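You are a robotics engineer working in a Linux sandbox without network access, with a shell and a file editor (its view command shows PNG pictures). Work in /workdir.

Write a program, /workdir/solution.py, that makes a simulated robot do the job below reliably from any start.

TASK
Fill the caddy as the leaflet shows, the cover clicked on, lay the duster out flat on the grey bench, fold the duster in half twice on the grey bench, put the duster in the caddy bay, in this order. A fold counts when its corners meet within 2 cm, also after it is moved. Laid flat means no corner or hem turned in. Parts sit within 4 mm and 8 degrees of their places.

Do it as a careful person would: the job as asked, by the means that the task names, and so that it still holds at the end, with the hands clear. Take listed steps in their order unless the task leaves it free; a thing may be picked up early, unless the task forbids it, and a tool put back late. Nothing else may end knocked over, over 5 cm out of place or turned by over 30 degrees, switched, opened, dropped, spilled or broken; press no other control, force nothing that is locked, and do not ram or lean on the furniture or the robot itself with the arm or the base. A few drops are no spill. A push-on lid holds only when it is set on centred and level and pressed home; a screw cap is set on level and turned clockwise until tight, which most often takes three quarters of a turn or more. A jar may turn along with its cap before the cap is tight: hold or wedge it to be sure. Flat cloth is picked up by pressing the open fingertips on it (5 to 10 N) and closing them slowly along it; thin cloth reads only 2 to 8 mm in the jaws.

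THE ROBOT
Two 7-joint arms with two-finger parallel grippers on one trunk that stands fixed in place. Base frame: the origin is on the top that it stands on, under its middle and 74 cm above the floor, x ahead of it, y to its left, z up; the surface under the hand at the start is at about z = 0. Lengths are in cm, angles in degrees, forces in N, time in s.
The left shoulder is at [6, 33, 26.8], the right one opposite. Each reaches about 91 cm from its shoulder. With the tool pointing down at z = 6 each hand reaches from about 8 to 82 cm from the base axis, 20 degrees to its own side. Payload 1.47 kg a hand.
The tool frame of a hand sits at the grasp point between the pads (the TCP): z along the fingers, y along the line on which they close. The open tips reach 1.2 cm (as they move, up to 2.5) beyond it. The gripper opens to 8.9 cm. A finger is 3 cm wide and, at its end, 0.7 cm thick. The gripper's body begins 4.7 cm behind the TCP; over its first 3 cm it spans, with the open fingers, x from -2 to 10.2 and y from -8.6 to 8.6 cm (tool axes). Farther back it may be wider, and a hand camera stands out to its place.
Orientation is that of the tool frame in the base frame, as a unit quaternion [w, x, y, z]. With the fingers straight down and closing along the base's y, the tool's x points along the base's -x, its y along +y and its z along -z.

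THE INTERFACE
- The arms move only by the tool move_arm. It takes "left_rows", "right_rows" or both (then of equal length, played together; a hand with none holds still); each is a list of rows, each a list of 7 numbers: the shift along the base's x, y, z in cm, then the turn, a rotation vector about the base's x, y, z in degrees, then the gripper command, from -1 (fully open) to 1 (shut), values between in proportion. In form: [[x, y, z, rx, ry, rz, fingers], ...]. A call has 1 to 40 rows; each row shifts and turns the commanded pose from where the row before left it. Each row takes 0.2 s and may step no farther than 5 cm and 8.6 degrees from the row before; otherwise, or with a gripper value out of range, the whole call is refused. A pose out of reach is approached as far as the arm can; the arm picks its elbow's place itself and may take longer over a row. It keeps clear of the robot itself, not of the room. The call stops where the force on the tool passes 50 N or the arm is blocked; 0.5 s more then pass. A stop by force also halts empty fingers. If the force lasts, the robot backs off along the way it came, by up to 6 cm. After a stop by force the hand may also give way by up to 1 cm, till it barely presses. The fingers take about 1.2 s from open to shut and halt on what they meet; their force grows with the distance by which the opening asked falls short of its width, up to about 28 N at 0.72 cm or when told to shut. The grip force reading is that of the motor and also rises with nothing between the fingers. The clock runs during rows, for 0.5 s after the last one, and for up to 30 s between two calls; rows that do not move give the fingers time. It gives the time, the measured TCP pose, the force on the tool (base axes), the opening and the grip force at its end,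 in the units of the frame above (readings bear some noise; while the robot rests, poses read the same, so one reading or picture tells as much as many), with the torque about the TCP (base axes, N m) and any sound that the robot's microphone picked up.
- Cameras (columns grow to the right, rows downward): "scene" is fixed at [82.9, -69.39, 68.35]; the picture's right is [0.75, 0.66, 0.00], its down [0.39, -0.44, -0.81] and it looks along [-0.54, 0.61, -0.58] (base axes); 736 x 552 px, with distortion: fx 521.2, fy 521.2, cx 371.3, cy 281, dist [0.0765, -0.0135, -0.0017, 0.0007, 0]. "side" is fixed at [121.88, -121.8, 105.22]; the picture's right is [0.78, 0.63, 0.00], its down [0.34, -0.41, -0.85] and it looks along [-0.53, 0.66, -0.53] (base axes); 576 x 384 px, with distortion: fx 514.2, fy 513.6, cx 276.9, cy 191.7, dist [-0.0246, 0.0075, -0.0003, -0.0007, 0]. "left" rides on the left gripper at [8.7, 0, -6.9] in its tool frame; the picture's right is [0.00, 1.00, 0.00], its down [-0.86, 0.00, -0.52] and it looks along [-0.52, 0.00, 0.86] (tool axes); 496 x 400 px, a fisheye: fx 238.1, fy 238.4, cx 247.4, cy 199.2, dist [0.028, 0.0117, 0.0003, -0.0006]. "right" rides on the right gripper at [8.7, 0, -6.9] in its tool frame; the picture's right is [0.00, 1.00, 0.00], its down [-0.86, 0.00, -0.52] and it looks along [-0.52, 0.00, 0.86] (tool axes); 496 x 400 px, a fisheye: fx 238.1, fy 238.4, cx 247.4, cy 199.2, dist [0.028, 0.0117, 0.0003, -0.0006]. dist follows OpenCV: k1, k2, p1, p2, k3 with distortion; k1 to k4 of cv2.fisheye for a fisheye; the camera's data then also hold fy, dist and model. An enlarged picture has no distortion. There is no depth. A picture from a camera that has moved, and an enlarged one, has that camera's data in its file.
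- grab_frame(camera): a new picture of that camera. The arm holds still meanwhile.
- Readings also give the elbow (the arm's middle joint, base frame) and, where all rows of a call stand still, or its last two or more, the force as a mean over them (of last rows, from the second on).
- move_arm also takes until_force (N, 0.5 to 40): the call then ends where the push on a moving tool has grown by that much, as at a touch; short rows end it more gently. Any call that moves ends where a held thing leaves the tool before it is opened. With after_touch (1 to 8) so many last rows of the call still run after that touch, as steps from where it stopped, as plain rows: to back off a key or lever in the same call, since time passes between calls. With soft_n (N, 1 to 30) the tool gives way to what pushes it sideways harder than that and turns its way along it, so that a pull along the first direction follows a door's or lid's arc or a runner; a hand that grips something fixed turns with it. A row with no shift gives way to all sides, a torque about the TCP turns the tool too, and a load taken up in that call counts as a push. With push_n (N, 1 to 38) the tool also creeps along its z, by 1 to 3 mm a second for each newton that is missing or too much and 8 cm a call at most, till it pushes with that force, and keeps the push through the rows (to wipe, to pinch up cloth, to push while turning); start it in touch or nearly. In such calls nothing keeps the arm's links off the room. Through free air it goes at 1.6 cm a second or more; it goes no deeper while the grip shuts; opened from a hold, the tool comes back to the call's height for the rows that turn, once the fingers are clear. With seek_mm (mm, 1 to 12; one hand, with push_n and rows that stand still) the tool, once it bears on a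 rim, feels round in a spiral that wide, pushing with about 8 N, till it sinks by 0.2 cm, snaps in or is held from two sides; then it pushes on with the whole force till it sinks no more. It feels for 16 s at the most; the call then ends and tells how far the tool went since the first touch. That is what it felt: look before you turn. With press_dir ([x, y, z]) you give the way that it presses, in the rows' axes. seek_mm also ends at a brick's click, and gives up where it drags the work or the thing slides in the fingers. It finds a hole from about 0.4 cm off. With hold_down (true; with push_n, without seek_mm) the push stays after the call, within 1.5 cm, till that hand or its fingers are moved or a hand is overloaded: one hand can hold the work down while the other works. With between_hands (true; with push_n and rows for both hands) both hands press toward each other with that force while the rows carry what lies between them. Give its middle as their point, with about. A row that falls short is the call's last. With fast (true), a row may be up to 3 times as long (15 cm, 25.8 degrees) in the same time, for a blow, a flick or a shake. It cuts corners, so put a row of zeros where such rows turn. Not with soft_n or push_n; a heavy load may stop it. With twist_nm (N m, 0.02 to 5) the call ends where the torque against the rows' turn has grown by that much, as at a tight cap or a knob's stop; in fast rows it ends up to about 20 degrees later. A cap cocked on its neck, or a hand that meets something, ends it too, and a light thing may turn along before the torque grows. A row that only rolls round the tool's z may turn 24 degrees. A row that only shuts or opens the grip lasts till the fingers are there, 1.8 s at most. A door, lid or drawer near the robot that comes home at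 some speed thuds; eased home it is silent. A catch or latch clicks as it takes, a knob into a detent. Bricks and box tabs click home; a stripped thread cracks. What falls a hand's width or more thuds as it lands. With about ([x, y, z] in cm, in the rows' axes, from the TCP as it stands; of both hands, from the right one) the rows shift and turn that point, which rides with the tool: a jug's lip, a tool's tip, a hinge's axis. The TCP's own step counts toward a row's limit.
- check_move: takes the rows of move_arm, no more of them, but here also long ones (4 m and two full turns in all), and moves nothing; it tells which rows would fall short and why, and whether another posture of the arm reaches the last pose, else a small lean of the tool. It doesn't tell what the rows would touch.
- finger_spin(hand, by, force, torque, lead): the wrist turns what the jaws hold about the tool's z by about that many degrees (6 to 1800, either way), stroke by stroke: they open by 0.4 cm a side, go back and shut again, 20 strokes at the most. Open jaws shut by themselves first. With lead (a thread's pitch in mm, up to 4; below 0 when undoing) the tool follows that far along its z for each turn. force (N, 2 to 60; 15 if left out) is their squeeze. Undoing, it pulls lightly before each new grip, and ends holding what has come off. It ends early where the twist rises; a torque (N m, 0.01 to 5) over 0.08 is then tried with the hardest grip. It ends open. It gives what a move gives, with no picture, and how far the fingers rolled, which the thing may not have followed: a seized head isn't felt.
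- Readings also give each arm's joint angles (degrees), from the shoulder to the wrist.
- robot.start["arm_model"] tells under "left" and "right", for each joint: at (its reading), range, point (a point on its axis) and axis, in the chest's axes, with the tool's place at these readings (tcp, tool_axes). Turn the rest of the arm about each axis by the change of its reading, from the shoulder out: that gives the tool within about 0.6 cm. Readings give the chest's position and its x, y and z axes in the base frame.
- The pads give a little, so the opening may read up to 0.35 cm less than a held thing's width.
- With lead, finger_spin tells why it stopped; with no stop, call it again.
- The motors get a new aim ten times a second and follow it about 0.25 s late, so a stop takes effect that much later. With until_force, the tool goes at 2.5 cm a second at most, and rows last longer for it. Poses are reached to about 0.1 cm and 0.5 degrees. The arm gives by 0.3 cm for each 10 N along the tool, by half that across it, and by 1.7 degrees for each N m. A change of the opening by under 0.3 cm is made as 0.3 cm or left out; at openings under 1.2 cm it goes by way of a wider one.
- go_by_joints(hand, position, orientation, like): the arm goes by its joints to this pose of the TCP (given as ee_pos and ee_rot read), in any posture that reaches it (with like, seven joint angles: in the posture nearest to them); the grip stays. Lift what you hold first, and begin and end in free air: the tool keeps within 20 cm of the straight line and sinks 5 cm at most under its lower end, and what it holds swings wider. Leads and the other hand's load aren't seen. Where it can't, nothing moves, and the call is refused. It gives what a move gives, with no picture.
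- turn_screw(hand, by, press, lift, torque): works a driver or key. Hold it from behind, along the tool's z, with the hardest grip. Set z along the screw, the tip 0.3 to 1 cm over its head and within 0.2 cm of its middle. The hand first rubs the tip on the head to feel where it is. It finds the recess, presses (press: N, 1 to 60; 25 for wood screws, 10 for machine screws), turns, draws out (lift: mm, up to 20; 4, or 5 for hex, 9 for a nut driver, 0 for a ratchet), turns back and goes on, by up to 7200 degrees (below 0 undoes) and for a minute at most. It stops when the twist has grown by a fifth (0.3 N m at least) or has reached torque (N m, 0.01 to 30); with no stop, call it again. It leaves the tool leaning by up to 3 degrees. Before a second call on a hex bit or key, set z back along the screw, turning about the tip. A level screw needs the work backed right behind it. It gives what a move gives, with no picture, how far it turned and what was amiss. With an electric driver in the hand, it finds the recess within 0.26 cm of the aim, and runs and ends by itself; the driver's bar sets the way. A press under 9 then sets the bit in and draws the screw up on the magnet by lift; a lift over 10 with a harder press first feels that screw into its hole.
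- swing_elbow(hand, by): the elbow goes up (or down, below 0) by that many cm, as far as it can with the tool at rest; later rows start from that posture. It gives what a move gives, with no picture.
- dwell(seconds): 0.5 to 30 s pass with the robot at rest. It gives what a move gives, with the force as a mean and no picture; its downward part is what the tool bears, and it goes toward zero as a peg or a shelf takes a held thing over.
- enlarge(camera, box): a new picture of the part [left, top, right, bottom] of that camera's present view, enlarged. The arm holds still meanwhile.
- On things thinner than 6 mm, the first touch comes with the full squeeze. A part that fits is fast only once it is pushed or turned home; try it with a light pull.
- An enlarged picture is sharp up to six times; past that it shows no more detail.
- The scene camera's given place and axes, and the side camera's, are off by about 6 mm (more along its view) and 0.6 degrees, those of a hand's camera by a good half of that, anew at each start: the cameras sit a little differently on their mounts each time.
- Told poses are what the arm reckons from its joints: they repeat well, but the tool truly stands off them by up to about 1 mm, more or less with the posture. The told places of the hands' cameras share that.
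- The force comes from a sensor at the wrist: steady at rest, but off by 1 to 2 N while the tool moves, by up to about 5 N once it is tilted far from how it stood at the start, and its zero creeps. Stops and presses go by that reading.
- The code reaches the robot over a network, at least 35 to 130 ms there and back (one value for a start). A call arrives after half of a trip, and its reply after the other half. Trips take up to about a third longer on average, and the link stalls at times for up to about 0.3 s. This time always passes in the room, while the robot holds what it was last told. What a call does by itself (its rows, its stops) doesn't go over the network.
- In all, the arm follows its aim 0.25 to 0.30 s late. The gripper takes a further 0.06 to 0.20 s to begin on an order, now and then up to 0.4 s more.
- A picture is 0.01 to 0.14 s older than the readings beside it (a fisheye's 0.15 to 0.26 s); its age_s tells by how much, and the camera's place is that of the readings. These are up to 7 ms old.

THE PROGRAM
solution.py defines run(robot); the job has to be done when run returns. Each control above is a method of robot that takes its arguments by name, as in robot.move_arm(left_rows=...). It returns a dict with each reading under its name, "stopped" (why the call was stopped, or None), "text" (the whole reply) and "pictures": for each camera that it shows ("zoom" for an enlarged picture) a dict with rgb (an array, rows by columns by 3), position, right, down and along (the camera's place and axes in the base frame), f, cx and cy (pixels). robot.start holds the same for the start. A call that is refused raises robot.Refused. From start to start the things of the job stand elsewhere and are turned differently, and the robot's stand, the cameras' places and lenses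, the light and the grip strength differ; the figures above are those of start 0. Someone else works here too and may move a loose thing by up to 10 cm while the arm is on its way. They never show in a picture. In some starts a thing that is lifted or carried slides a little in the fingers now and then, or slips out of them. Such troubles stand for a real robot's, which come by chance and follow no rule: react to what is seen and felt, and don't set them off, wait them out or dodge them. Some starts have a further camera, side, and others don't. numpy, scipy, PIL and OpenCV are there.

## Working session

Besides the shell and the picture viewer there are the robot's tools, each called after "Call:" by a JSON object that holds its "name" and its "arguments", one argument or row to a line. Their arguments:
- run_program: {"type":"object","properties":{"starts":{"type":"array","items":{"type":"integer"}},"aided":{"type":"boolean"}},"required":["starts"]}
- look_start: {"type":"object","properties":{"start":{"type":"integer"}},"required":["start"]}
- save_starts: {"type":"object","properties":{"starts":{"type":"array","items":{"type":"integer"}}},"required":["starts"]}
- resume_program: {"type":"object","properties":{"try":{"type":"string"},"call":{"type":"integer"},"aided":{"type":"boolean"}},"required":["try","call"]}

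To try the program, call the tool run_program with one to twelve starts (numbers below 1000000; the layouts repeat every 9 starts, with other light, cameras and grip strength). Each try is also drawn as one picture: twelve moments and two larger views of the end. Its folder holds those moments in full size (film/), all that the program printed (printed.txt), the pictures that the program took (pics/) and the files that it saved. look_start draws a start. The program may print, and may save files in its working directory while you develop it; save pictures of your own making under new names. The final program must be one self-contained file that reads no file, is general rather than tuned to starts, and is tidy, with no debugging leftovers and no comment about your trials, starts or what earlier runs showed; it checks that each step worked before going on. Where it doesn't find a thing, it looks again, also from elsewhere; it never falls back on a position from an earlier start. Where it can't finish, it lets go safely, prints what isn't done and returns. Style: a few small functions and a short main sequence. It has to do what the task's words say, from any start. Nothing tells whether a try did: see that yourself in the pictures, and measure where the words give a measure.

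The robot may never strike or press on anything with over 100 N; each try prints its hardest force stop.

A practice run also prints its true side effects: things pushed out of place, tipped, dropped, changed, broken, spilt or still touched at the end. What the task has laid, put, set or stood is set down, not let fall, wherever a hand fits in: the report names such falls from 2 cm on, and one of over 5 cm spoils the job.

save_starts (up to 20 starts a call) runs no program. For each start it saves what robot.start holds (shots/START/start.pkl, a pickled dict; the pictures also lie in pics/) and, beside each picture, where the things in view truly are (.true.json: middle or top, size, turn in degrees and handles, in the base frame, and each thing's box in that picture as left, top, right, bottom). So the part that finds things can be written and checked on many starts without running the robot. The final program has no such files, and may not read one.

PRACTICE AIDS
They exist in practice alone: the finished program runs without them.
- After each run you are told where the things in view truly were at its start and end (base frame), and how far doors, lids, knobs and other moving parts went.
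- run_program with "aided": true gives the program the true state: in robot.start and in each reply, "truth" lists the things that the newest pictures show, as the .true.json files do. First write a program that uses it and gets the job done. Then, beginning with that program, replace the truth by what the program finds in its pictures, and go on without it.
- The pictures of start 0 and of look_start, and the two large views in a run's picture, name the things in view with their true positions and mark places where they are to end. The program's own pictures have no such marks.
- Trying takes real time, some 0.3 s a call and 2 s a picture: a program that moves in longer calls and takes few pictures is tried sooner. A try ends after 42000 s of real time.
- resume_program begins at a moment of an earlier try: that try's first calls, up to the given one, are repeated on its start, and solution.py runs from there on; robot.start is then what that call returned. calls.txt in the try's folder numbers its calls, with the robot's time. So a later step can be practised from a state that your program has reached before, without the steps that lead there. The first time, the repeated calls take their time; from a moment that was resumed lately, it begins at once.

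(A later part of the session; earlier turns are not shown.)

```bash
cd /workdir && ls && wc -l src/*.py && cat src/a_base.py src/b_arm.py
```

```text
__pycache__
build.sh
dev
last.sh
mont.py
pics
q.txt
runs
shots
solution.py
src
start0
z.sh
   69 src/a_base.py
  278 src/b_arm.py
  170 src/c_sight.py
   57 src/d_things.py
   98 src/e_eyes.py
  218 src/f_parts.py
  121 src/g_duster.py
  329 src/h_fold.py
   30 src/z_main.py
 1370 total
"""Fill the cleaning caddy, then spread, fold and stow the duster.

Lengths are in cm, angles in degrees and forces in N, all in the robot's base frame.
"""
from collections import namedtuple
from itertools import combinations, compress, islice, permutations, product

import cv2
import numpy as np
from scipy.ndimage import gaussian_filter, map_coordinates, minimum_filter1d
from scipy.spatial import ConvexHull
from scipy.spatial.transform import Rotation

HANDS = ('left', 'right')
UP = np.array([0., 0., 1.])
OPEN = 8.9
HOVER = 20.
AMPLE = 2.5
PARK = {'left': ((50, 48, 45), 90), 'right': ((16, -68, 48), 180)}
# Posts are upright cylinders that the arms keep clear of: x, y, radius, top.
MAST = [(0, 0, 6, 10), (5, 0, 4, 10), (-1, 0, 3.5, 30), (-5, 0, 5, 85)]


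class Setback(Exception):
    """A step didn't work; the robot looks again and retries."""


# ---------------------------------------------------------------- geometry

def unit(v):
    return np.asarray(v, float) / np.linalg.norm(v, axis=-1, keepdims=True)


def heading(angle):
    return np.array([np.cos(np.radians(angle)), np.sin(np.radians(angle)), 0.])


def bearing(v):
    return np.degrees(np.arctan2(v[1], v[0]))


def at_height(p, z):
    return np.array([p[0], p[1], z], float)


def turn(axis, angle):
    return cv2.Rodrigues(np.radians(angle) * np.asarray(axis, float))[0]


def lean(toward, angle):
    """The turn that tips an upright thing toward a heading."""
    return turn(heading(toward + 90), angle)


def down(yaw, tilt=0.):
    """Tool axes with the fingers down, the camera behind the heading and the wrist tipped along it."""
    return lean(yaw, tilt) @ turn(UP, yaw) @ np.diag([-1., 1., -1.])


def tip_length(width):
    """How far the fingertips reach beyond the TCP at an opening."""
    return np.sqrt(5.5 ** 2 - (width / 2 - .9) ** 2) - 3


def by_tips(tips, axes, width):
    """The waypoint (TCP, tool axes, opening) that puts the fingertips at a place."""
    return tips - tip_length(width) * axes[:, 2], axes, width


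# ---------------------------------------------------------------- arms

class Arm:
    """Kinematics and rough shape of one arm, for many postures at once."""

    def __init__(self, model, chest):
        self.at = np.array(model['at'])
        self.range = np.array(model['range'])
        self.points = np.array(model['point']) + chest
        self.axes = np.array([unit(axis) for axis in model['axis']])
        self.tcp = np.array(model['tcp']) + chest
        self.tool = Rotation.from_matrix(np.array(model['tool_axes']).T).as_matrix()
        self.shoulder = self.points[0]

    def forward(self, q):
        """The TCP, the tool's axes, and each joint's point and axis."""
        spin, shift = np.tile(np.eye(3), (len(q), 1, 1)), np.zeros((len(q), 3))
        points, axes = [], []
        for point, axis, angle in zip(self.points, self.axes, np.radians(q - self.at).T):
            points.append(spin @ point + shift)
            axes.append(spin @ axis)
            cross = np.cross(np.eye(3), axis)
            spin = spin @ (np.eye(3) + np.multiply.outer(np.sin(angle), cross)
                           + np.multiply.outer(1 - np.cos(angle), cross @ cross))
            shift = points[-1] - spin @ point
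        return spin @ self.tcp + shift, spin @ self.tool, np.stack(points, 1), np.stack(axes, 1)

    def reach(self, q, p, axes, rounds=3, free=np.ones(7)):
        """The postures that least joint motion leads to, and by how much they miss."""
        for _ in range(rounds):
            tcp, tool, points, pivots = self.forward(q)
            gain = np.concatenate([np.cross(pivots, tcp[:, None] - points) / 30, pivots], 2) * free[:, None]
            miss = np.c_[(p - tcp) / 30, np.cross(tool, axes, axis=1).sum(2) / 2]
            step = (gain @ np.linalg.solve(gain.swapaxes(1, 2) @ gain + 1e-3 * np.eye(6), miss[..., None]))[..., 0]
            q = q + np.degrees(step / np.maximum(1, 2 * np.abs(step).max(1, keepdims=True)))
        return q, 30 * np.linalg.norm(miss, axis=1)

    def upright(self, p, axes):
        """The postures with the elbow straight up that reach these poses."""
        q = np.tile([0., 0, 0, 125, 0, 55, 0], (len(p), 1))
        q[:, 0] = bearing((p - 20 * axes[:, :, 2] - self.shoulder).T) * self.axes[0, 2]
        roll = self.forward(q)[1].swapaxes(1, 2) @ axes
        q[:, 6] = bearing([roll[:, 0, 0] + roll[:, 1, 1], roll[:, 1, 0] - roll[:, 0, 1]])
        q[:, 6] *= np.sign(self.axes[6] @ self.tool[:, 2])
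        q = self.reach(q, p, axes, 12, np.array([1, 1, 0, 1, 1, 1, 1]))[0]
        q[:, 6] = (q[:, 6] + 180) % 360 - 180
        return q

    def balls(self, q, width):
        """Balls (x, y, z, radius) that cover the fingers (the first four), the hand and the arm."""
        tcp, tool, points, axes = self.forward(q)
        knuckle, back = np.interp(width, [0, 4, OPEN], [4.4, 6.1, 7.7]), np.interp(width, [0, 4, OPEN], [4.4, 5.1, 7])
        half = [(0, width / 2 + .2, tip_length(width) - 1.4, 1.4), (0, width / 2 + .8, -2.4, 1.5),
                (0, knuckle, -back, 1), (.4, 2.6, -7.4, 2.9), (0, 1.6, -12.5, 3.9)]
        hand = np.array([(x, side * y, z, r) for x, y, z, r in half for side in (1, -1)]
                        + [(-3.7, 0, -10, 2.6), (9.2, 0, -8.3, 1.9), (5.5, 0, -10.7, 1.2), (0, 0, -18, 4.3),
                           (0, 0, -24.7, 5)])
        wrist, elbow = points[:, 5], points[:, 3]
        back = axes[:, 4] * np.sign(((elbow - wrist) * axes[:, 4]).sum(1, keepdims=True))
        links = [wrist + k * back for k in (0, 10, 20, 30)] + [elbow, (points[:, 2] + self.shoulder) / 2]
        links += [points[:, 0] + k * axes[:, 1] for k in (-8, 8)] + [points[:, 0] - k * UP for k in (0, 10, 20)]
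        centres = np.concatenate([tcp[:, None] + hand[:, :3] @ tool.swapaxes(1, 2), np.stack(links, 1)], 1)
        return centres, np.r_[hand[:, 3], 6.5, 6, 6, 7, 7.5, 8, 7, 7, 9, 8.8, 9]

    def ease(self, q):
        """How far (in cm, roughly) a posture is from a joint's end, a stretched arm or an elbow far behind."""
        elbow = self.forward(q)[2][:, 3]
        slack = np.minimum(q - self.range[:, 0], self.range[:, 1] - q).min(1)
        behind = np.max([(elbow - self.shoulder) @ heading(np.copysign(way, self.shoulder[1])) for way in (130, 155, 180)], 0)
        return np.min([(slack - 5) / 4, (q[:, 3] - 38) / 8, (np.abs(q[:, 5]) - 8) / 4, (13.5 - behind) / 2,
                       (elbow[:, 2] - 30) / 2], 0)


def between(start, end, share):
    """Waypoints part of the way from start to end."""
    swing = Rotation.from_matrix(end[1] @ start[1].swapaxes(-1, -2)).as_rotvec()
    return (start[0] + share * (end[0] - start[0]), Rotation.from_rotvec(share * swing).as_matrix() @ start[1],
            start[2] + share * (end[2] - start[2]))


def steps_needed(start, end, length, angle):
    swing = Rotation.from_matrix(end[1] @ start[1].swapaxes(-1, -2)).magnitude()
    shift = np.linalg.norm(end[0] - start[0], axis=-1)
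    return int(np.ceil(max(np.max(shift) / length, np.degrees(np.max(swing)) / angle, 1)))


def gap(one, other):
    """The least distance between two sets of balls."""
    (a, ra), (b, rb) = one, other
    square = (a ** 2).sum(-1)[..., None] + (b ** 2).sum(-1)[..., None, :] - 2 * a @ b.swapaxes(-1, -2)
    return (np.sqrt(np.maximum(square, 0)) - ra[:, None] - rb).min((-1, -2))


def post_gap(balls, posts):
    centres, radii = balls
    posts = np.array(posts, float)
    aside = np.linalg.norm(centres[:, :, None, :2] - posts[:, :2], axis=3) - posts[:, 2]
    above = centres[:, :, None, 2] - posts[:, 3]
    return (np.hypot(np.maximum(aside, 0), np.maximum(above, 0)) - radii[:, None]).min((1, 2))


class Rig:
    """Plans and makes the arms' moves. A stroke gives each hand that takes part a list of waypoints."""

    def __init__(self, robot):
        self.robot, self.now = robot, robot.start
        chest = np.array(robot.start['chest position'])
        self.arms = {h: Arm(robot.start['arm_model'][h], chest) for h in HANDS}
        self.asked = {h: self.width(h) for h in HANDS}
        self.rest = {h: (np.array(p, float), down(yaw), OPEN) for h, (p, yaw) in PARK.items()}
        self.posts, self.sounds = {}, ''
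        self.chance, self.whim = np.random.default_rng(0), 0

    def width(self, hand):
        return self.now[hand + '_grip_width']

    def pose(self, hand):
        axes = Rotation.from_quat(np.roll(self.now[hand + '_ee_rot'], -1)).as_matrix()
        return np.array(self.now[hand + '_ee_pos']), axes, self.asked[hand]

    def posture(self, hand, waypoint):
        return self.arms[hand].upright(waypoint[0][None], waypoint[1][None])

    def sweep(self, paths, ignore=()):
        """Steps through many paths for each hand, all with the same openings.

        Yields the balls of both arms, and the room that each moving one has on its own.
        """
        paths = {h: [(np.array([path[k][0] for path in many]), np.array([path[k][1] for path in many]), way[2])
                     for k, way in enumerate(many[0])] for h, many in paths.items()}
        posts = sum((group for name, group in self.posts.items() if name not in ignore), MAST)
        q = {h: self.arms[h].upright(*path[0][:2]) for h, path in paths.items()}
        balls, room = {h: self.arms[h].balls(self.posture(h, self.rest[h]), OPEN) for h in HANDS}, {}
        for k in range(len(next(iter(paths.values())))):
            legs = {h: (path[max(k - 1, 0)], path[k]) for h, path in paths.items()}
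            count = max(steps_needed(*leg, 5, 20) for leg in legs.values())
            for share in np.arange(1, count + 1) / count:
                for h, leg in legs.items():
                    p, axes, width = between(*leg, share)
                    q[h], miss = self.arms[h].reach(q[h], p, axes)
                    balls[h] = centres, radii = self.arms[h].balls(q[h], width)
                    own = gap((centres[:, :15], radii[:15]), (centres[:, -6:], radii[-6:]))
                    room[h] = np.min([self.arms[h].ease(q[h]), np.where(miss > .3, -miss, np.inf), own,
                                      post_gap(balls[h], posts) - .3, 2 * ((centres[..., 2] - radii)[:, 4:-3].min(1) - 1)], 0)
                yield balls['left'], balls['right'], room

    def margins(self, strokes, ignore=()):
        """The least room that each stroke leaves."""
        steps = self.sweep({h: [stroke[h] for stroke in strokes] for h in strokes[0]}, ignore)
        return np.min([np.min([gap(left, right), *room.values()], 0) for left, right, room in steps], 0)

    def choose(self, options, ignore=()):
        """Of (cost, stroke, ...) options, the one that best weighs its cost against the room it leaves, if any is safe.

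        The whim blurs the costs, so that a retry goes about it in another way.
        """
        best, top, groups = None, -np.inf, {}
        options = sorted(((cost + self.whim * self.chance.random(), *rest) for cost, *rest in options), key=lambda o: o[0])
        for k, option in enumerate(options):
            kind = str([(h, [way[2] for way in path]) for h, path in option[1].items()])
            groups.setdefault((k // 200, kind), []).append(option)
        for group in groups.values():
            if AMPLE - group[0][0] > top:
                room = self.margins([option[1] for option in group], ignore)
                worth = np.where(room > 0, np.minimum(room, AMPLE) - [option[0] for option in group], -np.inf)
                if worth.max() > top:
                    best, top = group[worth.argmax()], worth.max()
        return best

    def pairs(self, paths):
        """The best (cost, stroke) options for both hands that can be made of each hand's (cost, path) options."""
        fit = {}
        for hand, options in paths.items():
            room = self.margins([{hand: path} for _, path in options]) if options else np.zeros(0)
            fit[hand] = sorted(compress(options, room > 0), key=lambda option: option[0])[:50]
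            if not fit[hand]:
                return []
        steps = self.sweep({hand: [path for _, path in options] for hand, options in fit.items()})
        least = np.min([np.minimum(gap((left[0][:, None], left[1]), right), np.minimum.outer(room['left'], room['right']))
                        for left, right, room in steps], 0).ravel()
        options = [(left[0] + right[0], {'left': left[1], 'right': right[1]}) for left, right in product(*map(fit.get, HANDS))]
        order = np.argsort([cost for cost, _ in options] - np.minimum(least, AMPLE))
        return [options[k] for k in order if least[k] > 0][:40]

    def follow(self, stroke, pace=3., **how):
        """Moves through the waypoints in straight lines, pace cm to a row. Tells why it stopped, if it did."""
        last, rows = {h: self.pose(h) for h in stroke}, {h: [] for h in stroke}
        for ways in zip(*stroke.values()):
            count = max(steps_needed(last[h], way, pace, min(8, 4 * pace)) for h, way in zip(stroke, ways))
            for h, (p, axes, width) in zip(stroke, ways):
                swing = Rotation.from_matrix(axes @ last[h][1].T).as_rotvec(degrees=True)
                rows[h] += [[*(p - last[h][0]) / count, *swing / count, w]
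                            for w in np.linspace(last[h][2], width, count + 1)[1:]]
                last[h] = p, axes, width
        return self.play(rows, **how)

    def play(self, rows, **how):
        """Plays rows of shift, turn and opening."""
        for first in range(0, len(next(iter(rows.values()))), 40):
            part = {h: np.array(rows[h][first:first + 40], float) for h in rows}
            self.asked.update({h: part[h][-1, 6] for h in part})
            self.now = self.robot.move_arm(**{h + '_rows': np.c_[r[:, :6], np.clip(1 - 2 * r[:, 6] / OPEN, -1, 1)].tolist()
                                              for h, r in part.items()}, **how)
            self.sounds += self.now.get('heard', '')
            if self.now['stopped'] or 'out of reach' in self.now['text']:
                return self.now['stopped'] or 'out of reach'
        return None

    def move(self, stroke, pace=3., least=-1, **how):
        """Follows a stroke to its end, or to a touch if asked. What the fingers hold is lost at an opening under least."""
        for ways in zip(*stroke.values()):
            for _ in range(3):
                stopped = self.follow({hand: [way] for hand, way in zip(stroke, ways)}, pace, **how)
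                if min(map(self.width, stroke)) < least:
                    raise Setback('it slipped out of the fingers')
                if 'left the tool' not in str(stopped):
                    break
            if stopped and not how:
                raise Setback(stopped)

    def grip(self, hands, width):
        return self.play({h: [[0, 0, 0, 0, 0, 0, width]] for h in hands})

    def rise(self):
        """Lifts each hand that is still low."""
        poses = {h: self.pose(h) for h in HANDS}
        low = {h: [(at_height(p, HOVER), axes, width)] for h, (p, axes, width) in poses.items() if p[2] < HOVER - 3}
        if low:
            self.follow(low)

    def let_go(self):
        """Sets down whatever the hands hold, and lifts them."""
        held = {h: self.pose(h) for h in HANDS if self.asked[h] == 0 and self.width(h) > .25}
        if held:
            self.follow({h: [(at_height(p, 3), axes, 0)] for h, (p, axes, _) in held.items()}, .5, until_force=4)
            self.grip(held, min(OPEN, max(map(self.width, held)) + 2.5))
        self.rise()

    def jump(self, hand, waypoint):
        """Takes an empty hand by its joints to a waypoint, ending with the elbow up."""
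        start, end = np.array(self.now[hand + '_joint angles']), self.posture(hand, waypoint)[0]
        if np.abs(end - start).max() < 8 and np.linalg.norm(self.pose(hand)[0] - waypoint[0]) < .3:
            return
        postures = np.linspace(start, end, 2 + int(abs(end[0] - start[0]) / 65))[1:]
        places, tools = self.arms[hand].forward(postures)[:2]
        places[-1], tools[-1] = waypoint[:2]
        for p, axes, like in zip(places, tools, postures):
            quaternion = np.roll(Rotation.from_matrix(axes).as_quat(), 1)
            self.now = self.robot.go_by_joints(hand=hand, position=p.tolist(), orientation=quaternion.tolist(),
                                               like=like.tolist())
            if self.now['stopped']:
                raise Setback(self.now['stopped'])

    def begin(self, stroke):
        """Brings the hands to a stroke's first waypoints and parks the one that has no part in it."""
        self.rise()
        if len(stroke) == 2:
            self.jump('left', self.rest['left'])
        for hand in sorted(HANDS[::-1], key=lambda h: h in stroke):
            self.jump(hand, stroke[hand][0] if hand in stroke else self.rest[hand])
        for hand, path in stroke.items():
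            if abs(self.asked[hand] - path[0][2]) > .2:
                self.grip([hand], path[0][2])

    def take_up(self, options, ignore=()):
        """Chooses a stroke and begins it, passing over those whose start the robot refuses."""
        options = list(options)
        for _ in range(5):
            option = self.choose(options, ignore)
            if option is None:
                raise Setback('no safe way for the arms')
            try:
                self.begin(option[1])
                return option
            except self.robot.Refused:
                hand, path = next(iter(option[1].items()))
                options = [o for o in options if hand not in o[1] or np.abs(o[1][hand][0][1] - path[0][1]).max() > .3]
        raise Setback('the robot finds no way to the start')
```

```bash
cd /workdir && cat src/h_fold.py src/z_main.py
```

```text
# ---------------------------------------------------------------- handling the duster

PINCH = 4.5
BITE = .9
HELD = 4.2
LAYER = .45
LOW = 1.5
SHORT = 4.8
INSET = 5.5
SNUG = 1.3
BAY = np.array([4, 0, .6])
# The duster's sides after no, one and two folds, and how far its outline may stray from them.
SIZES = [((SIDE, SIDE), 1), ((30, 14.7), 2), ((14.8, 14.8), 2.3)]
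OVER_RIM = [(-14, 29, 0, 0), (-14, 11, 0, 0), (-8, 7, 0, 0), (-3.5, 5, 0, 0), (5.1, 4.4, 0, 0), (4.5, 2, 0, 0), (4.5, .8, 0, 0),
            (1.1, 1.5, 0, 8.7), (1.1, 15, 0, 8.7)]
TRAIL = [(-2, 36, 0, 0), (-8, 32, 0, 0), (3, 17, 0, 0), (15, 2, 0, 0), (15, -.3, 0, 0), (17, 1.5, 0, 4), (17, 15, 0, 4)]
HOLDS = list(product((1, -1), (0, -12, 12, -24, 24)))
ROLLS = {True: [(15, 0), (40, 0)], False: [(15, 0), (30, -15)]}
MILD = [hold for hold in HOLDS if abs(hold[1]) < 20]


def across(outward, side, tilt):
    """Tool axes that close along a direction, with the camera on one side or the other."""
    return down(bearing(outward) + 90 * side, tilt)


def ways_along(origin, ahead, axes, steps):
    """Waypoints for the fingertips, each given as distance ahead, height, forward lean of the wrist and opening."""
    return [by_tips(origin + far * ahead + z * UP, lean(bearing(ahead), roll) @ axes, width) for far, z, roll, width in steps]


def pinch_ways(hem, outward, hold, width=PINCH, bite=BITE):
    """Four waypoints: down onto the cloth with the outer finger just inside a hem, and up again shut."""
    return ways_along(hem - bite * outward, -outward, across(outward, *hold),
                      [(9, 18, 0, width), (width / 2, 5, 0, width), (width / 2, .5, 0, width), (width - .3, 3.5, 0, 0)])


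def set_down_ways(hem, outward, axes, z):
    """Nine waypoints that put a pinched hem down at a place, undo the pinch and stroke its pleat out."""
    return ways_along(hem - HELD * outward, outward, axes,
                      [(1.3, z + 1.5, 0, 0), (0, z - .3, 0, 0), (0, -.3, 0, 0), (2.3, z, 0, 5), (2.3, 5, 0, 5),
                       (-3.2, 5, 0, 1.3), (-3.2, .2, 0, 1.3), (0, .5, 0, 7.7), (0, 15, 0, 7.7)])


def trail_ways(hem, ahead, axes, roll):
    """Four waypoints that trail the hanging duster ahead, its lower hem coming to lie at a place."""
    return ways_along(hem, ahead, axes, [(3, 33, roll, 0), (-2, 27, roll, 0), (4, 23.3, roll, 0), (20, 6.5, 0, 0)])


def part(stroke, first, last=None):
    return {hand: path[first:last] for hand, path in stroke.items()}


def rub(rig, stroke, force):
    """Presses the fingertips on the cloth at a waypoint, and opens or shuts them along it for the next one.

    Shut fingers first part a little and settle. Then the hand shifts so that the inner finger stays put.
    """
    rig.move(part(stroke, 0, 1), .5, until_force=3)
    first = max(rig.asked[hand] or max(rig.width(hand) + .8, 1.3) for hand in stroke)
    last = max(next(iter(stroke.values()))[1][2], .5)
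    widths = np.r_[np.arange(first, max(last, 1.2), np.copysign(.45, last - first)), [last] * 4]
    rows = {}
    for hand, (here, there, *_) in stroke.items():
        way = unit(at_height(there[0] - here[0], 0))
        rows[hand] = [[0, 0, 0, 0, 0, 0, width] for width in [here[2]] * 4 + [first] * 7] + [
            [*way * abs(now - then) / 2 + (tip_length(now) - tip_length(then)) * UP, 0, 0, 0, now * (now > 1.2)]
            for then, now in zip(widths, widths[1:])]
    rig.play(rows, push_n=force, press_dir=[0, 0, -1])


def pinch(rig, stroke, layers):
    """Takes up so many layers of cloth by a stroke's first waypoints."""
    rig.move(part(stroke, 1, 2))
    rub(rig, part(stroke, 2), 10)
    if any(not LAYER * (layers - .5) < rig.width(hand) < 3 for hand in stroke):
        rig.grip(stroke, PINCH)
        raise Setback('the pinch missed the cloth')


def lay(rig, stroke):
    """Takes the cloth through a stroke whose last three waypoints let go of it."""
    rig.move(part(stroke, 0, -3), 1.5, LAYER / 2)
    rig.move(part(stroke, -3, -2), .4)
    rig.move(part(stroke, -2), 2)


def lay_pressed(rig, stroke, force=7):
    """Takes the cloth through a stroke, and undoes the pinch with the fingertips pressed on it."""
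    rig.move(part(stroke, 0, -3), 1.5, LAYER / 2)
    rub(rig, part(stroke, -3), force)
    rig.move(part(stroke, -1))


def lay_smooth(rig, stroke):
    """Takes the cloth through a stroke that ends with setting its hem down."""
    lay_pressed(rig, part(stroke, 0, -4))
    lay_pressed(rig, part(stroke, -4), 4)


def spread_paths(corner, inward, along, hem, ahead, asides):
    """The (cost, path) options for a hand that takes a corner, with the trailing at each of two distances aside."""
    for hold, later, (roll, last) in product(HOLDS, HOLDS, ROLLS[ahead[0] > 0]):
        axes = lean(bearing(ahead), last) @ across(ahead, *later)
        path = pinch_ways(corner + 1.5 * along, -inward, hold)
        path += ways_along(corner + 1.5 * along, inward, path[0][1], [(7, 13, 0, 0)])
        narrow, wide = (trail_ways(hem + aside, ahead, axes, roll) + set_down_ways(hem + aside + SIDE * ahead, ahead, axes, LOW)
                        for aside in asides)
        path = [(*wide[0][:2], PINCH)] + path[1:] + narrow + narrow[3::-1] + wide
        twist = Rotation.from_matrix(axes @ path[1][1].T).magnitude()
        if twist < 2.6:
            yield twist + 2 * (hold[0] != later[0]) + (abs(hold[1]) + abs(later[1]) + roll / 4 + abs(last)) / 40, path


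def spreads(rig, squares, tips):
    """The strokes that could lay the duster out by the two ends of a hem, on the best of the squares that will do."""
    (_, first, (onward, first_in)), (_, second, (second_in, back)) = tips
    corners = (first, first_in, onward), (second, second_in, back)
    narrow = np.linalg.norm(np.subtract(*(corner + HELD * inward + 1.5 * along for corner, inward, along in corners))) / 2
    options = []
    for (cost, place, away), sign in product(squares, (1, -1)):
        ahead, left = sign * away, np.cross(UP, away)
        if len(options) < 80 and unit(np.cross(second - first, UP)) @ ahead > -.4:
            paths = {hand: list(spread_paths(*corner, place - SIDE / 2 * ahead, ahead,
                                             np.outer([np.clip(narrow - .5, 7, 12), 14], side * left)))
                     for hand, side, corner in zip(HANDS, (1, -1), corners[::-sign])}
            options += [(cost + extra, stroke, place, ahead) for extra, stroke in rig.pairs(paths)]
    return options


def spread(rig, eyes, options):
    """Lifts the duster with both hands, pulls it taut between them and lays it out."""
    _, stroke, place, ahead = rig.take_up(options)
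    pinch(rig, stroke, 1)
    eyes.duster, eyes.trailed = place, ahead
    rig.move(part(stroke, 3, 6), 2.5, LAYER / 2)
    rig.move(part(stroke, 22, 23), .4, LAYER / 2, until_force=2)
    narrow, wide = (np.linalg.norm(stroke['left'][k][0] - stroke['right'][k][0]) for k in (5, 22))
    share = max(np.linalg.norm(rig.pose('left')[0] - rig.pose('right')[0]) - .6 - narrow, 0) / (wide - narrow)
    lay_smooth(rig, {h: [between(*ways, share) for ways in zip(path[6:18], path[23:])] for h, path in stroke.items()})


def first_fold_paths(hem, onward, spine, ahead):
    """The (cost, path) options for a hand that lifts the duster by the middle of a hem and trails both halves out."""
    for (side, tilt), later, roll in product(HOLDS, (0, -12, 12), (45, 30)):
        path = pinch_ways(hem, onward, (side, tilt), bite=-PINCH / 2)
        path += ways_along(hem, onward, path[0][1], [(-2, 16, 0, 0)])
        path += ways_along(spine, ahead, across(ahead, side, tilt + later), [
            (-24, 16, 0, 0), (-12, 11.5, roll / 2, 0), (-3, 3.5, roll, 0), (0, 1.3, roll, 0),
            (-.5, 2, roll, 3), (3, 7, roll, 3), (3, 16, 10, 3)])
        yield abs(tilt) / 25 + abs(later) / 12 + (45 - roll) / 15, path


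def first_folds(rig, squares, corners):
    """The strokes that could fold the flat duster."""
    options, hems = [], (corners + np.roll(corners, -1, 0)) / 2
    hems += 1.5 * unit(corners.mean(0) - hems)
    for (cost, place, away), sign in product(squares, (1, -1)):
        ahead, left = sign * away, np.cross(UP, away)
        if len(options) < 160:
            ends = np.roll(hems, -np.argmax(hems @ left), 0)[::2]
            onward, half = sign * np.cross(unit(ends[0] - ends[1]), UP), np.linalg.norm(ends[0] - ends[1]) / 2 - .3
            strip = place + [(12, 15, 0), (-3, 15, 0), (-3, -15, 0), (12, -15, 0)] @ turn(UP, bearing(ahead)).T
            cost += 3 * (rig.choose(second_folds(strip)) is None)
            paths = {hand: list(first_fold_paths(end, onward, place + 12 * ahead + side * half * left, ahead))
                     for hand, end, side in zip(HANDS, ends, (1, -1))}
            options += [(cost + extra, stroke, -ahead) for extra, stroke in rig.pairs(paths)]
    return options


def fold_once(rig, eyes, corners):
    """Folds the flat duster. Gives the way that the hems come to face."""
    _, stroke, way = rig.take_up(first_folds(rig, lanes(eyes), corners))
    pinch(rig, stroke, 1)
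    lay(rig, part(stroke, 3))
    return way


def second_folds(corners):
    """The strokes that could fold a strip's third side onto its first, where the pinched hem flips flat as it is let go."""
    start, end = corners[2:].mean(0), corners[:2].mean(0)
    ahead = unit(end - start)
    for hand, (side, tilt), later in product(HANDS, HOLDS, (0, -12, 12)):
        axes = across(-ahead, side, tilt + later)
        path = pinch_ways(start, -ahead, (side, tilt))
        path += ways_along(start, ahead, axes, [(8.6, 7, 12, 0), (15.6, 9.5, 28, 0)])
        path += ways_along(end - SHORT * ahead, ahead, axes,
                           [(-3.3, 7, 35, 0), (0, 3, 35, 0), (-.9, 3.7, 35, 3.2), (2, 7.5, 35, 3.2), (2, 15, 15, 3.2)])
        yield abs(tilt) / 25 + abs(later) / 8, {hand: path}, ahead


def fold_again(rig, corners):
    """Folds the strip. Gives the way that the end which it moved comes to face."""
    _, stroke, way = rig.take_up(second_folds(np.roll(corners, 1, 0)))
    pinch(rig, stroke, 2)
    lay(rig, part(stroke, 3))
    return way


def sweeps(corners):
    """The strokes that could brush a turned-back hem out toward the first side."""
    ahead = np.cross(unit(corners[1] - corners[0]), UP)
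    for hand, hold in product(HANDS, MILD):
        steps = [(-12, 18, 0, 1.5), (-12, 3.8, 0, 1.5), (-8, 3, 0, 1.5), (.5, 2.8, 0, 1.5), (.5, 15, 0, 1.5)]
        yield abs(hold[1]) / 12, {hand: ways_along(.4 * corners[0] + .6 * corners[1], ahead, across(ahead, *hold), steps)}


def carries(rig, cost, hand, lift, paths):
    """The option, if any is safe, of a lifting stroke and the best of some strokes to go on with."""
    now = rig.posture(hand, lift[-1])
    best = rig.choose([(cost + np.abs(rig.posture(hand, path[0]) - now).max() / 120, {hand: path}) for path in paths], ['caddy'])
    return [(best[0], {hand: lift}, best[1])] if best else []


def carry(rig, eyes, options, layers):
    """Lifts the duster with one hand and lays it down elsewhere. Gives the turn that it got."""
    _, lift, onward = rig.take_up(options, ['caddy'])
    pinch(rig, lift, layers)
    rig.move(part(lift, 3), 1.5, LAYER / 2)
    rig.begin(onward)
    hand, = lift
    eyes.duster = at_height(onward[hand][-5][0], 0)
    lay_pressed(rig, onward)
    return onward[hand][0][1] @ lift[hand][0][1].T


def shelvings(rig, eyes, corners):
    """The ways to lift the folded duster by its first fold and trail its loose corners into the bay."""
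    along = unit(corners[2] - corners[3])
    hem, outward = corners[3] + INSET * along, np.cross(UP, along)
    p, axes = eyes.poses['caddy']
    frames = [axes @ turn(UP, quarter) for quarter in (90, 180, 270)]
    for hand, hold in product(HANDS, MILD):
        lift = pinch_ways(hem, outward, hold, 8.5, 1.3)
        lift += ways_along(hem, -outward, lift[0][1], [(13, 11, 0, 0), (13, 29, 0, 0)])
        yield from carries(rig, abs(hold[1]) / 12, hand, lift, [
            ways_along(p + axes @ BAY + (6 - INSET) * frame[:, 1], frame[:, 0], across(frame[:, 0], *hold), OVER_RIM) for frame in frames])


def nudges(eyes, corners):
    """The strokes that could slide the duster's loose corners snug into a corner of the bay."""
    p, axes = eyes.poses['caddy']
    hems = unit(corners[0] + corners[1] - corners[2] - corners[3])
    twist = (bearing(axes[:, 0]) - bearing(hems) + 45) % 90 - 45
    start, ahead = corners.mean(0), turn(UP, twist) @ hems
    end = at_height(p + axes @ BAY, 0) + (9.4 + SNUG) * (ahead + np.cross(ahead, UP)) + turn(UP, twist) @ (start - corners[0])
    for hand, hold in product(HANDS, MILD):
        path = ways_along(start, hems, across(hems, *hold), [(0, 18, 0, 6), (0, 5.5, 0, 6), (0, 1.5, 0, 6)])
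        yield abs(hold[1]) / 12, {hand: path + ways_along(end, ahead, across(ahead, *hold), [(0, 2.7, 0, 6), (0, 18, 0, 6)])}


def nudge(rig, options):
    _, stroke = rig.take_up(options, ['caddy'])
    rig.move(part(stroke, 1, 2))
    rig.move(part(stroke, 2, 3), .5, until_force=3)
    rig.move(part(stroke, 3, 4), .3, push_n=4, press_dir=[0, 0, -1])
    rig.move(part(stroke, 4))


def hauls(rig, eyes, outline, loose):
    """The ways to lift the top layer alone, best by a loose corner, so that the duster falls open, and trail it over the bench."""
    (_, place, away), *_ = lanes(eyes)
    for (like, corner, (along, inward)), hand, hold in product(tips_of(outline), HANDS, MILD):
        lift = pinch_ways(corner + 2.2 * along, -inward, hold, min(3 + rig.whim / 2, PINCH), .8)
        lift += ways_along(corner, inward, lift[0][1], [(7, 33, 0, 0)])
        yield from carries(rig, abs(hold[1]) / 12 - like + np.linalg.norm(corner - loose) / 10, hand, lift, [
            ways_along(place, ahead, across(ahead, side, 0), TRAIL)
            for ahead in (turn(UP, 30) @ away, turn(UP, -30) @ away) for side in (1, -1)])


def hem_ends(eyes, outline):
    """Pairs of the outline's pointed places, counter-clockwise, with the doubt that they are the two ends of a hem.

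    The hem that trailed in the last laying is the one to trust.
    """
    tips, rated = list(tips_of(outline)), []
    for i, j in permutations(range(len(tips)), 2):
        (one, here, _), (other, there, _) = tips[i], tips[j]
        length = np.linalg.norm(there - here)
        straight = np.linalg.norm(np.linspace(here, there, 20)[:, None] - outline, axis=2).min(1).max() < 2
        passed = sum(max(0, 1 + tip[0] / 1.5) for tip in (tips * 2)[i + 1:j + len(tips) * (j < i)])
        if 14 < length < SIDE + 2:
            rated.append((3 * passed - one - other - 2 * (straight and length > SIDE - 3) + (here + there) @ eyes.trailed / 20
                          + eyes.rig.chance.random() * eyes.rig.whim / 4, (tips[i], tips[j])))
    return sorted(rated, key=lambda entry: entry[0])


def open_out(rig, eyes, outline, loose, folded):
    """Spreads the duster with both hands. If it is folded, stays doubled or is out of their reach, one shakes it out."""
    squares, options, areas = lanes(eyes), [], eyes.areas
    areas.append(cv2.contourArea(outline[:, :2].astype(np.float32)) / SIDE ** 2)
    doubled = folded or len(areas) > 3 and max(areas[-3:]) < min(max(areas[:-3]) + .08, .7)
    for doubt, tips in hem_ends(eyes, outline):
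        if not doubled and all(cost > 3 * doubt + 4 for cost, *_ in options):
            options += [(cost + 3 * doubt, *rest) for cost, *rest in spreads(rig, squares, tips)]
    if options:
        spread(rig, eyes, options)
    else:
        areas.clear()
        carry(rig, eyes, hauls(rig, eyes, outline, loose), 1)


def tend_duster(rig, eyes, folds):
    """Looks at the duster and takes it one step further; folds lists the directions of those made so far."""
    outline, views = see_duster(eyes, 1.8 if len(folds) == 2 else .3)
    if len(folds) == 2:
        outline = evenly(outline[ConvexHull(outline[:, :2]).vertices])
    corners, stray = box_of(outline, folds[0] if folds else heading(0))
    sides, slack = SIZES[len(folds)]
    stray = max(stray, *np.abs(np.linalg.norm(corners - np.roll(corners, -1, 0), axis=1) - sides * 2))
    creased = len(folds) == 2 and creasing(views, corners) > .08
    p, axes = eyes.poses['caddy']
    if stray > slack or rig.whim > (1 if creased else 3):
        open_out(rig, eyes, outline, corners[0], bool(folds))
        folds.clear()
    elif not folds:
        folds.append(fold_once(rig, eyes, corners))
    elif len(folds) == 1:
        folds.append(fold_again(rig, corners))
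    elif creased:
        rig.move(rig.take_up(sweeps(np.roll(corners, 1, 0)), ['caddy'])[1], 1.5)
        raise Setback('a hem was turned back')
    elif np.abs((outline - p) @ axes - BAY).max() > 9.7:
        folds[0] = carry(rig, eyes, shelvings(rig, eyes, corners), 4) @ folds[0]
    else:
        return True
    return False


# ---------------------------------------------------------------- the job

def persist(rig, what, tries, step, *arguments):
    """Repeats a step till it tells that it is done, letting go after each setback."""
    rig.whim = 0
    for _ in range(tries):
        try:
            if step(*arguments):
                return True
            rig.whim = 0
        except (Setback, rig.robot.Refused) as setback:
            print(f'Setback ({what}): {setback}')
            rig.whim += 1
            rig.let_go()
    print(f'Not done: {what}')
    return False


def fill_caddy(rig, eyes):
    return (persist(rig, 'finding the caddy and the board', 4, eyes.survey)
            and all(persist(rig, f'placing the {name}', 12, stow, rig, eyes, name) for name in PARTS))


def run(robot):
    rig = Rig(robot)
    eyes = Eyes(rig)
    if fill_caddy(rig, eyes):
        persist(rig, 'folding and stowing the duster', 36, tend_duster, rig, eyes, [])
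```

```bash
cd /workdir && cat dev/s18.py; cat dev/dry10.py; cat build.sh
```

```text
# ---- study: bench pats, carry A/B2, jog variants
_S=dict(n=0,tag=None); _P['names']=('VAR',); VAR=''
def _hash(): return int(abs(_RIG[0].robot.start['pictures']['scene']['position'][0])*100)
_B2=shelvings
def _A2(rig, eyes, corners):
    p, axes = eyes.poses['caddy']
    along=unit(corners[1]-corners[0])
    hem,outward,bite,at,quarters=corners[0]+4.5*along,np.cross(along,UP),1.7,(-.3,-1.8,0),(90,180,270)
    frames = [axes @ turn(UP, quarter) for quarter in quarters]
    for hand, hold in product(HANDS, MILD):
        lift = pinch_ways(hem, outward, hold, 8.5, bite)
        lift += ways_along(hem, -outward, lift[0][1], [(13, 11, 0, 0), (13, 29, 0, 0)])
        yield from carries(rig, abs(hold[1]) / 12, hand, lift, [
            ways_along(p + axes @ BAY + frame @ at, frame[:, 0], across(frame[:, 0], *hold), OVER_RIM) for frame in frames])
def _box(eyes,folds):
    o,views=see_duster(eyes,1.8); c=box_of(evenly(o[ConvexHull(o[:,:2]).vertices]),folds[0])[0]
    return c,creasing(views,c)
def _read(rig,tag):
    global VAR
    rig.robot.grab_frame(camera='scene'); t=_truth()
    if not t:
        for h in HANDS:
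            rig.robot.grab_frame(camera=h); t=t or _truth()
    VAR=tag; _ev('lay',r=np.eye(3),stroke={'left':0}); _ev('see',outline=None,truth=t); return np.array(t['own_corners'])
def _front(c,u,v): return (c@u).max()*u+(c@v).max()*v
def _pats(rig,C):
    u=unit(C[0]+C[1]-C[2]-C[3]); v=np.cross(u,UP); f=C[0]-1.3*u
    def ways(hold,deep):
        a=across(v,*hold); w=8.7-1.2-deep
        return ways_along(f,v,a,[(-3.2,18,0,8.7),(-3.2,5.5,7,8.7),(-3.2,.3,7,8.7),(-7.55+w/2,.9,7,w),(-3.2,1.2,7,8.7),(-3.2,8,0,8.7)])
    _,st,hold=rig.take_up([(abs(hold[1])/12,{h:ways(hold,2)},hold) for h,hold in product(HANDS,MILD)]); h,=st
    for deep in (1.4,2.8):
        st={h:ways(hold,deep)}; rig.move(part(st,1,2)); rig.move(part(st,2,3),.5,until_force=3); z=rig.pose(h)[0][2]-tip_length(8.7)
        p,a,w=st[h][3]; rig.move({h:[(at_height(p,z+tip_length(w)+.05),a,w)]},.2); snap(rig,'pat',[h]); _read(rig,'in%.1f'%deep)
        rig.move(part(st,4),1); _read(rig,'pat%.1f'%deep)
JOGS=[('base',-6.4,-6.6,6,'u',.4,1.3,0),('v-only',-6.4,-6.6,6,'u',-.8,1.3,0),('near',-4.5,-4.2,5,'u',.4,1.3,0),('far',-6.4,-11,6,'u',.4,1.3,0),
      ('wedge',-6.4,-6.6,6,'u',.2,1.3,7),('alongv',-3.3,-7,6,'v',.4,1.3,0),('near2',-4.5,-4.8,5,'u',.2,2.1,0),('base2',-6.4,-6.6,6,'u',.2,2.1,0)]
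def _jogs(rig,eyes,C):
    p,axes=eyes.poses['caddy']; u=unit(C[0]+C[1]-C[2]-C[3]); tw=(bearing(axes[:,0])-bearing(u)+45)%90-45; U=turn(UP,tw)@u; Vv=np.cross(U,UP)
    K=at_height(p+axes@BAY,0)+9.4*(U+Vv)
    def slide(f,u0,f1,u1,du,dv,w,cl):
        O=[]
        for h,hold in product(HANDS,MILD):
            P=[]
            for F,uu,steps in ((f,u0,[(0,15,0,w),(0,6,0,w),(0,1.5,0,w)]),(f1,u1,[(0,2.7,0,w),(0,15,0,w)])):
                vv=np.cross(uu,UP); d=uu if cl=='u' else vv; P+=ways_along(F+du*uu+dv*vv,d,across(d,*hold),steps)
            O.append((abs(hold[1])/12+np.linalg.norm(rig.pose(h)[0]-P[0][0])/30+np.abs(rig.pose(h)[1]-P[0][1]).max()/2,{h:P}))
        nudge(rig,O)
    mid=K-1.5*(U+Vv); slide(C[0],u,mid,U,-7,-7,6,'u'); c=_read(rig,'mid'); k=_hash()%6
    for name,du,dv,w,cl,ou,ov,tw in JOGS[k:6]+JOGS[:k]+JOGS[6:][::1 if k%2 else -1]:
        end=K+ou*U+ov*Vv; u1=turn(UP,-tw)@U
        try:
            slide(_front(c,U,Vv),U,end,u1,du,dv,w,cl); _read(rig,name); snap(rig,name,[min(HANDS,key=lambda h:rig.pose(h)[0][2])],False,40)
            slide(end,u1,mid,U,du,dv,w,cl); c=_read(rig,'mid')
        except Setback as e: note('JOG',name,e); rig.let_go()
_tend=tend_duster
def tend_duster(rig,eyes,folds):
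    global VAR
    _S['n']+=1
    if _S['n']>12 and not folds or _S['n']>16: return True
    if len(folds)<2: return _tend(rig,eyes,folds)
    c,cr=_box(eyes,folds)
    if 'todo' not in _S:
        if cr>.08: return _tend(rig,eyes,folds)
        _S['todo']=['pat','carry','jog']; _read(rig,'F2')
    if not _S['todo']: return True
    x=_S['todo'].pop(0)
    if x=='pat': _pats(rig,c)
    if x=='carry': VAR='AB'[_hash()//6%2]; folds[0]=carry(rig,eyes,(_A2 if VAR=='A' else _B2)(rig,eyes,c),4)@folds[0]
    if x=='jog': _jogs(rig,eyes,c); return True
import os; os.makedirs('/tmp/w',exist_ok=True); os.chdir('/tmp/w')
exec(open('/workdir/dev/mock.py').read())
for f in ('spy','cspy','s18'): exec(open('/workdir/dev/%s.py'%f).read())
print=builtins.print
for lay_ in (0,2,3,8):
  _RIG.clear(); rig,eyes,T=filled(lay_); eyes.trailed=np.zeros(3)
  st=rig.robot.start
  class M(Mock):
    def grab_frame(s,camera): return dict(s.now,pictures=st['pictures'],text='',truth=[dict(name='duster',own_corners=[CC]*4)])
    def enlarge(s,camera,box): return dict(s.now,pictures={'zoom':st['pictures'][camera]},text='')
  CC=np.zeros(3); rig.robot=_Robot(M(st)); poses=eyes.poses; eyes=Eyes(rig); eyes.poses=poses
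  L=lanes(eyes); c,p,a=L[0]
  t=time.time(); o=rig.choose(first_folds(rig,L,square(p,a,29.6,29.6))); print(lay_,'F1',o[0],o[2],[np.degrees(np.arccos(-P[8][1][2,2])).round() for P in o[1].values()],time.time()-t)
  C=box_of(evenly(square(p+5*a+7.4*np.cross(UP,a),a,14.8,14.8)),-a)[0]; CC=C[0]; _pats(rig,C)
  p,ax=eyes.poses['caddy']
  for q in (0,1,2,3):
    d=turn(UP,90*q+3)@ax[:,0]; C=box_of(evenly(square(at_height(p+ax@BAY,0),d,14.8,14.8)),d)[0]; CC=C[0]; n=len(_EV)
    try: _jogs(rig,eyes,C)
    except Setback as e: print(e)
    print(q,(len(_EV)-n)//4,end='; ')
#!/bin/sh
cat src/*.py "$@" > solution.py
```

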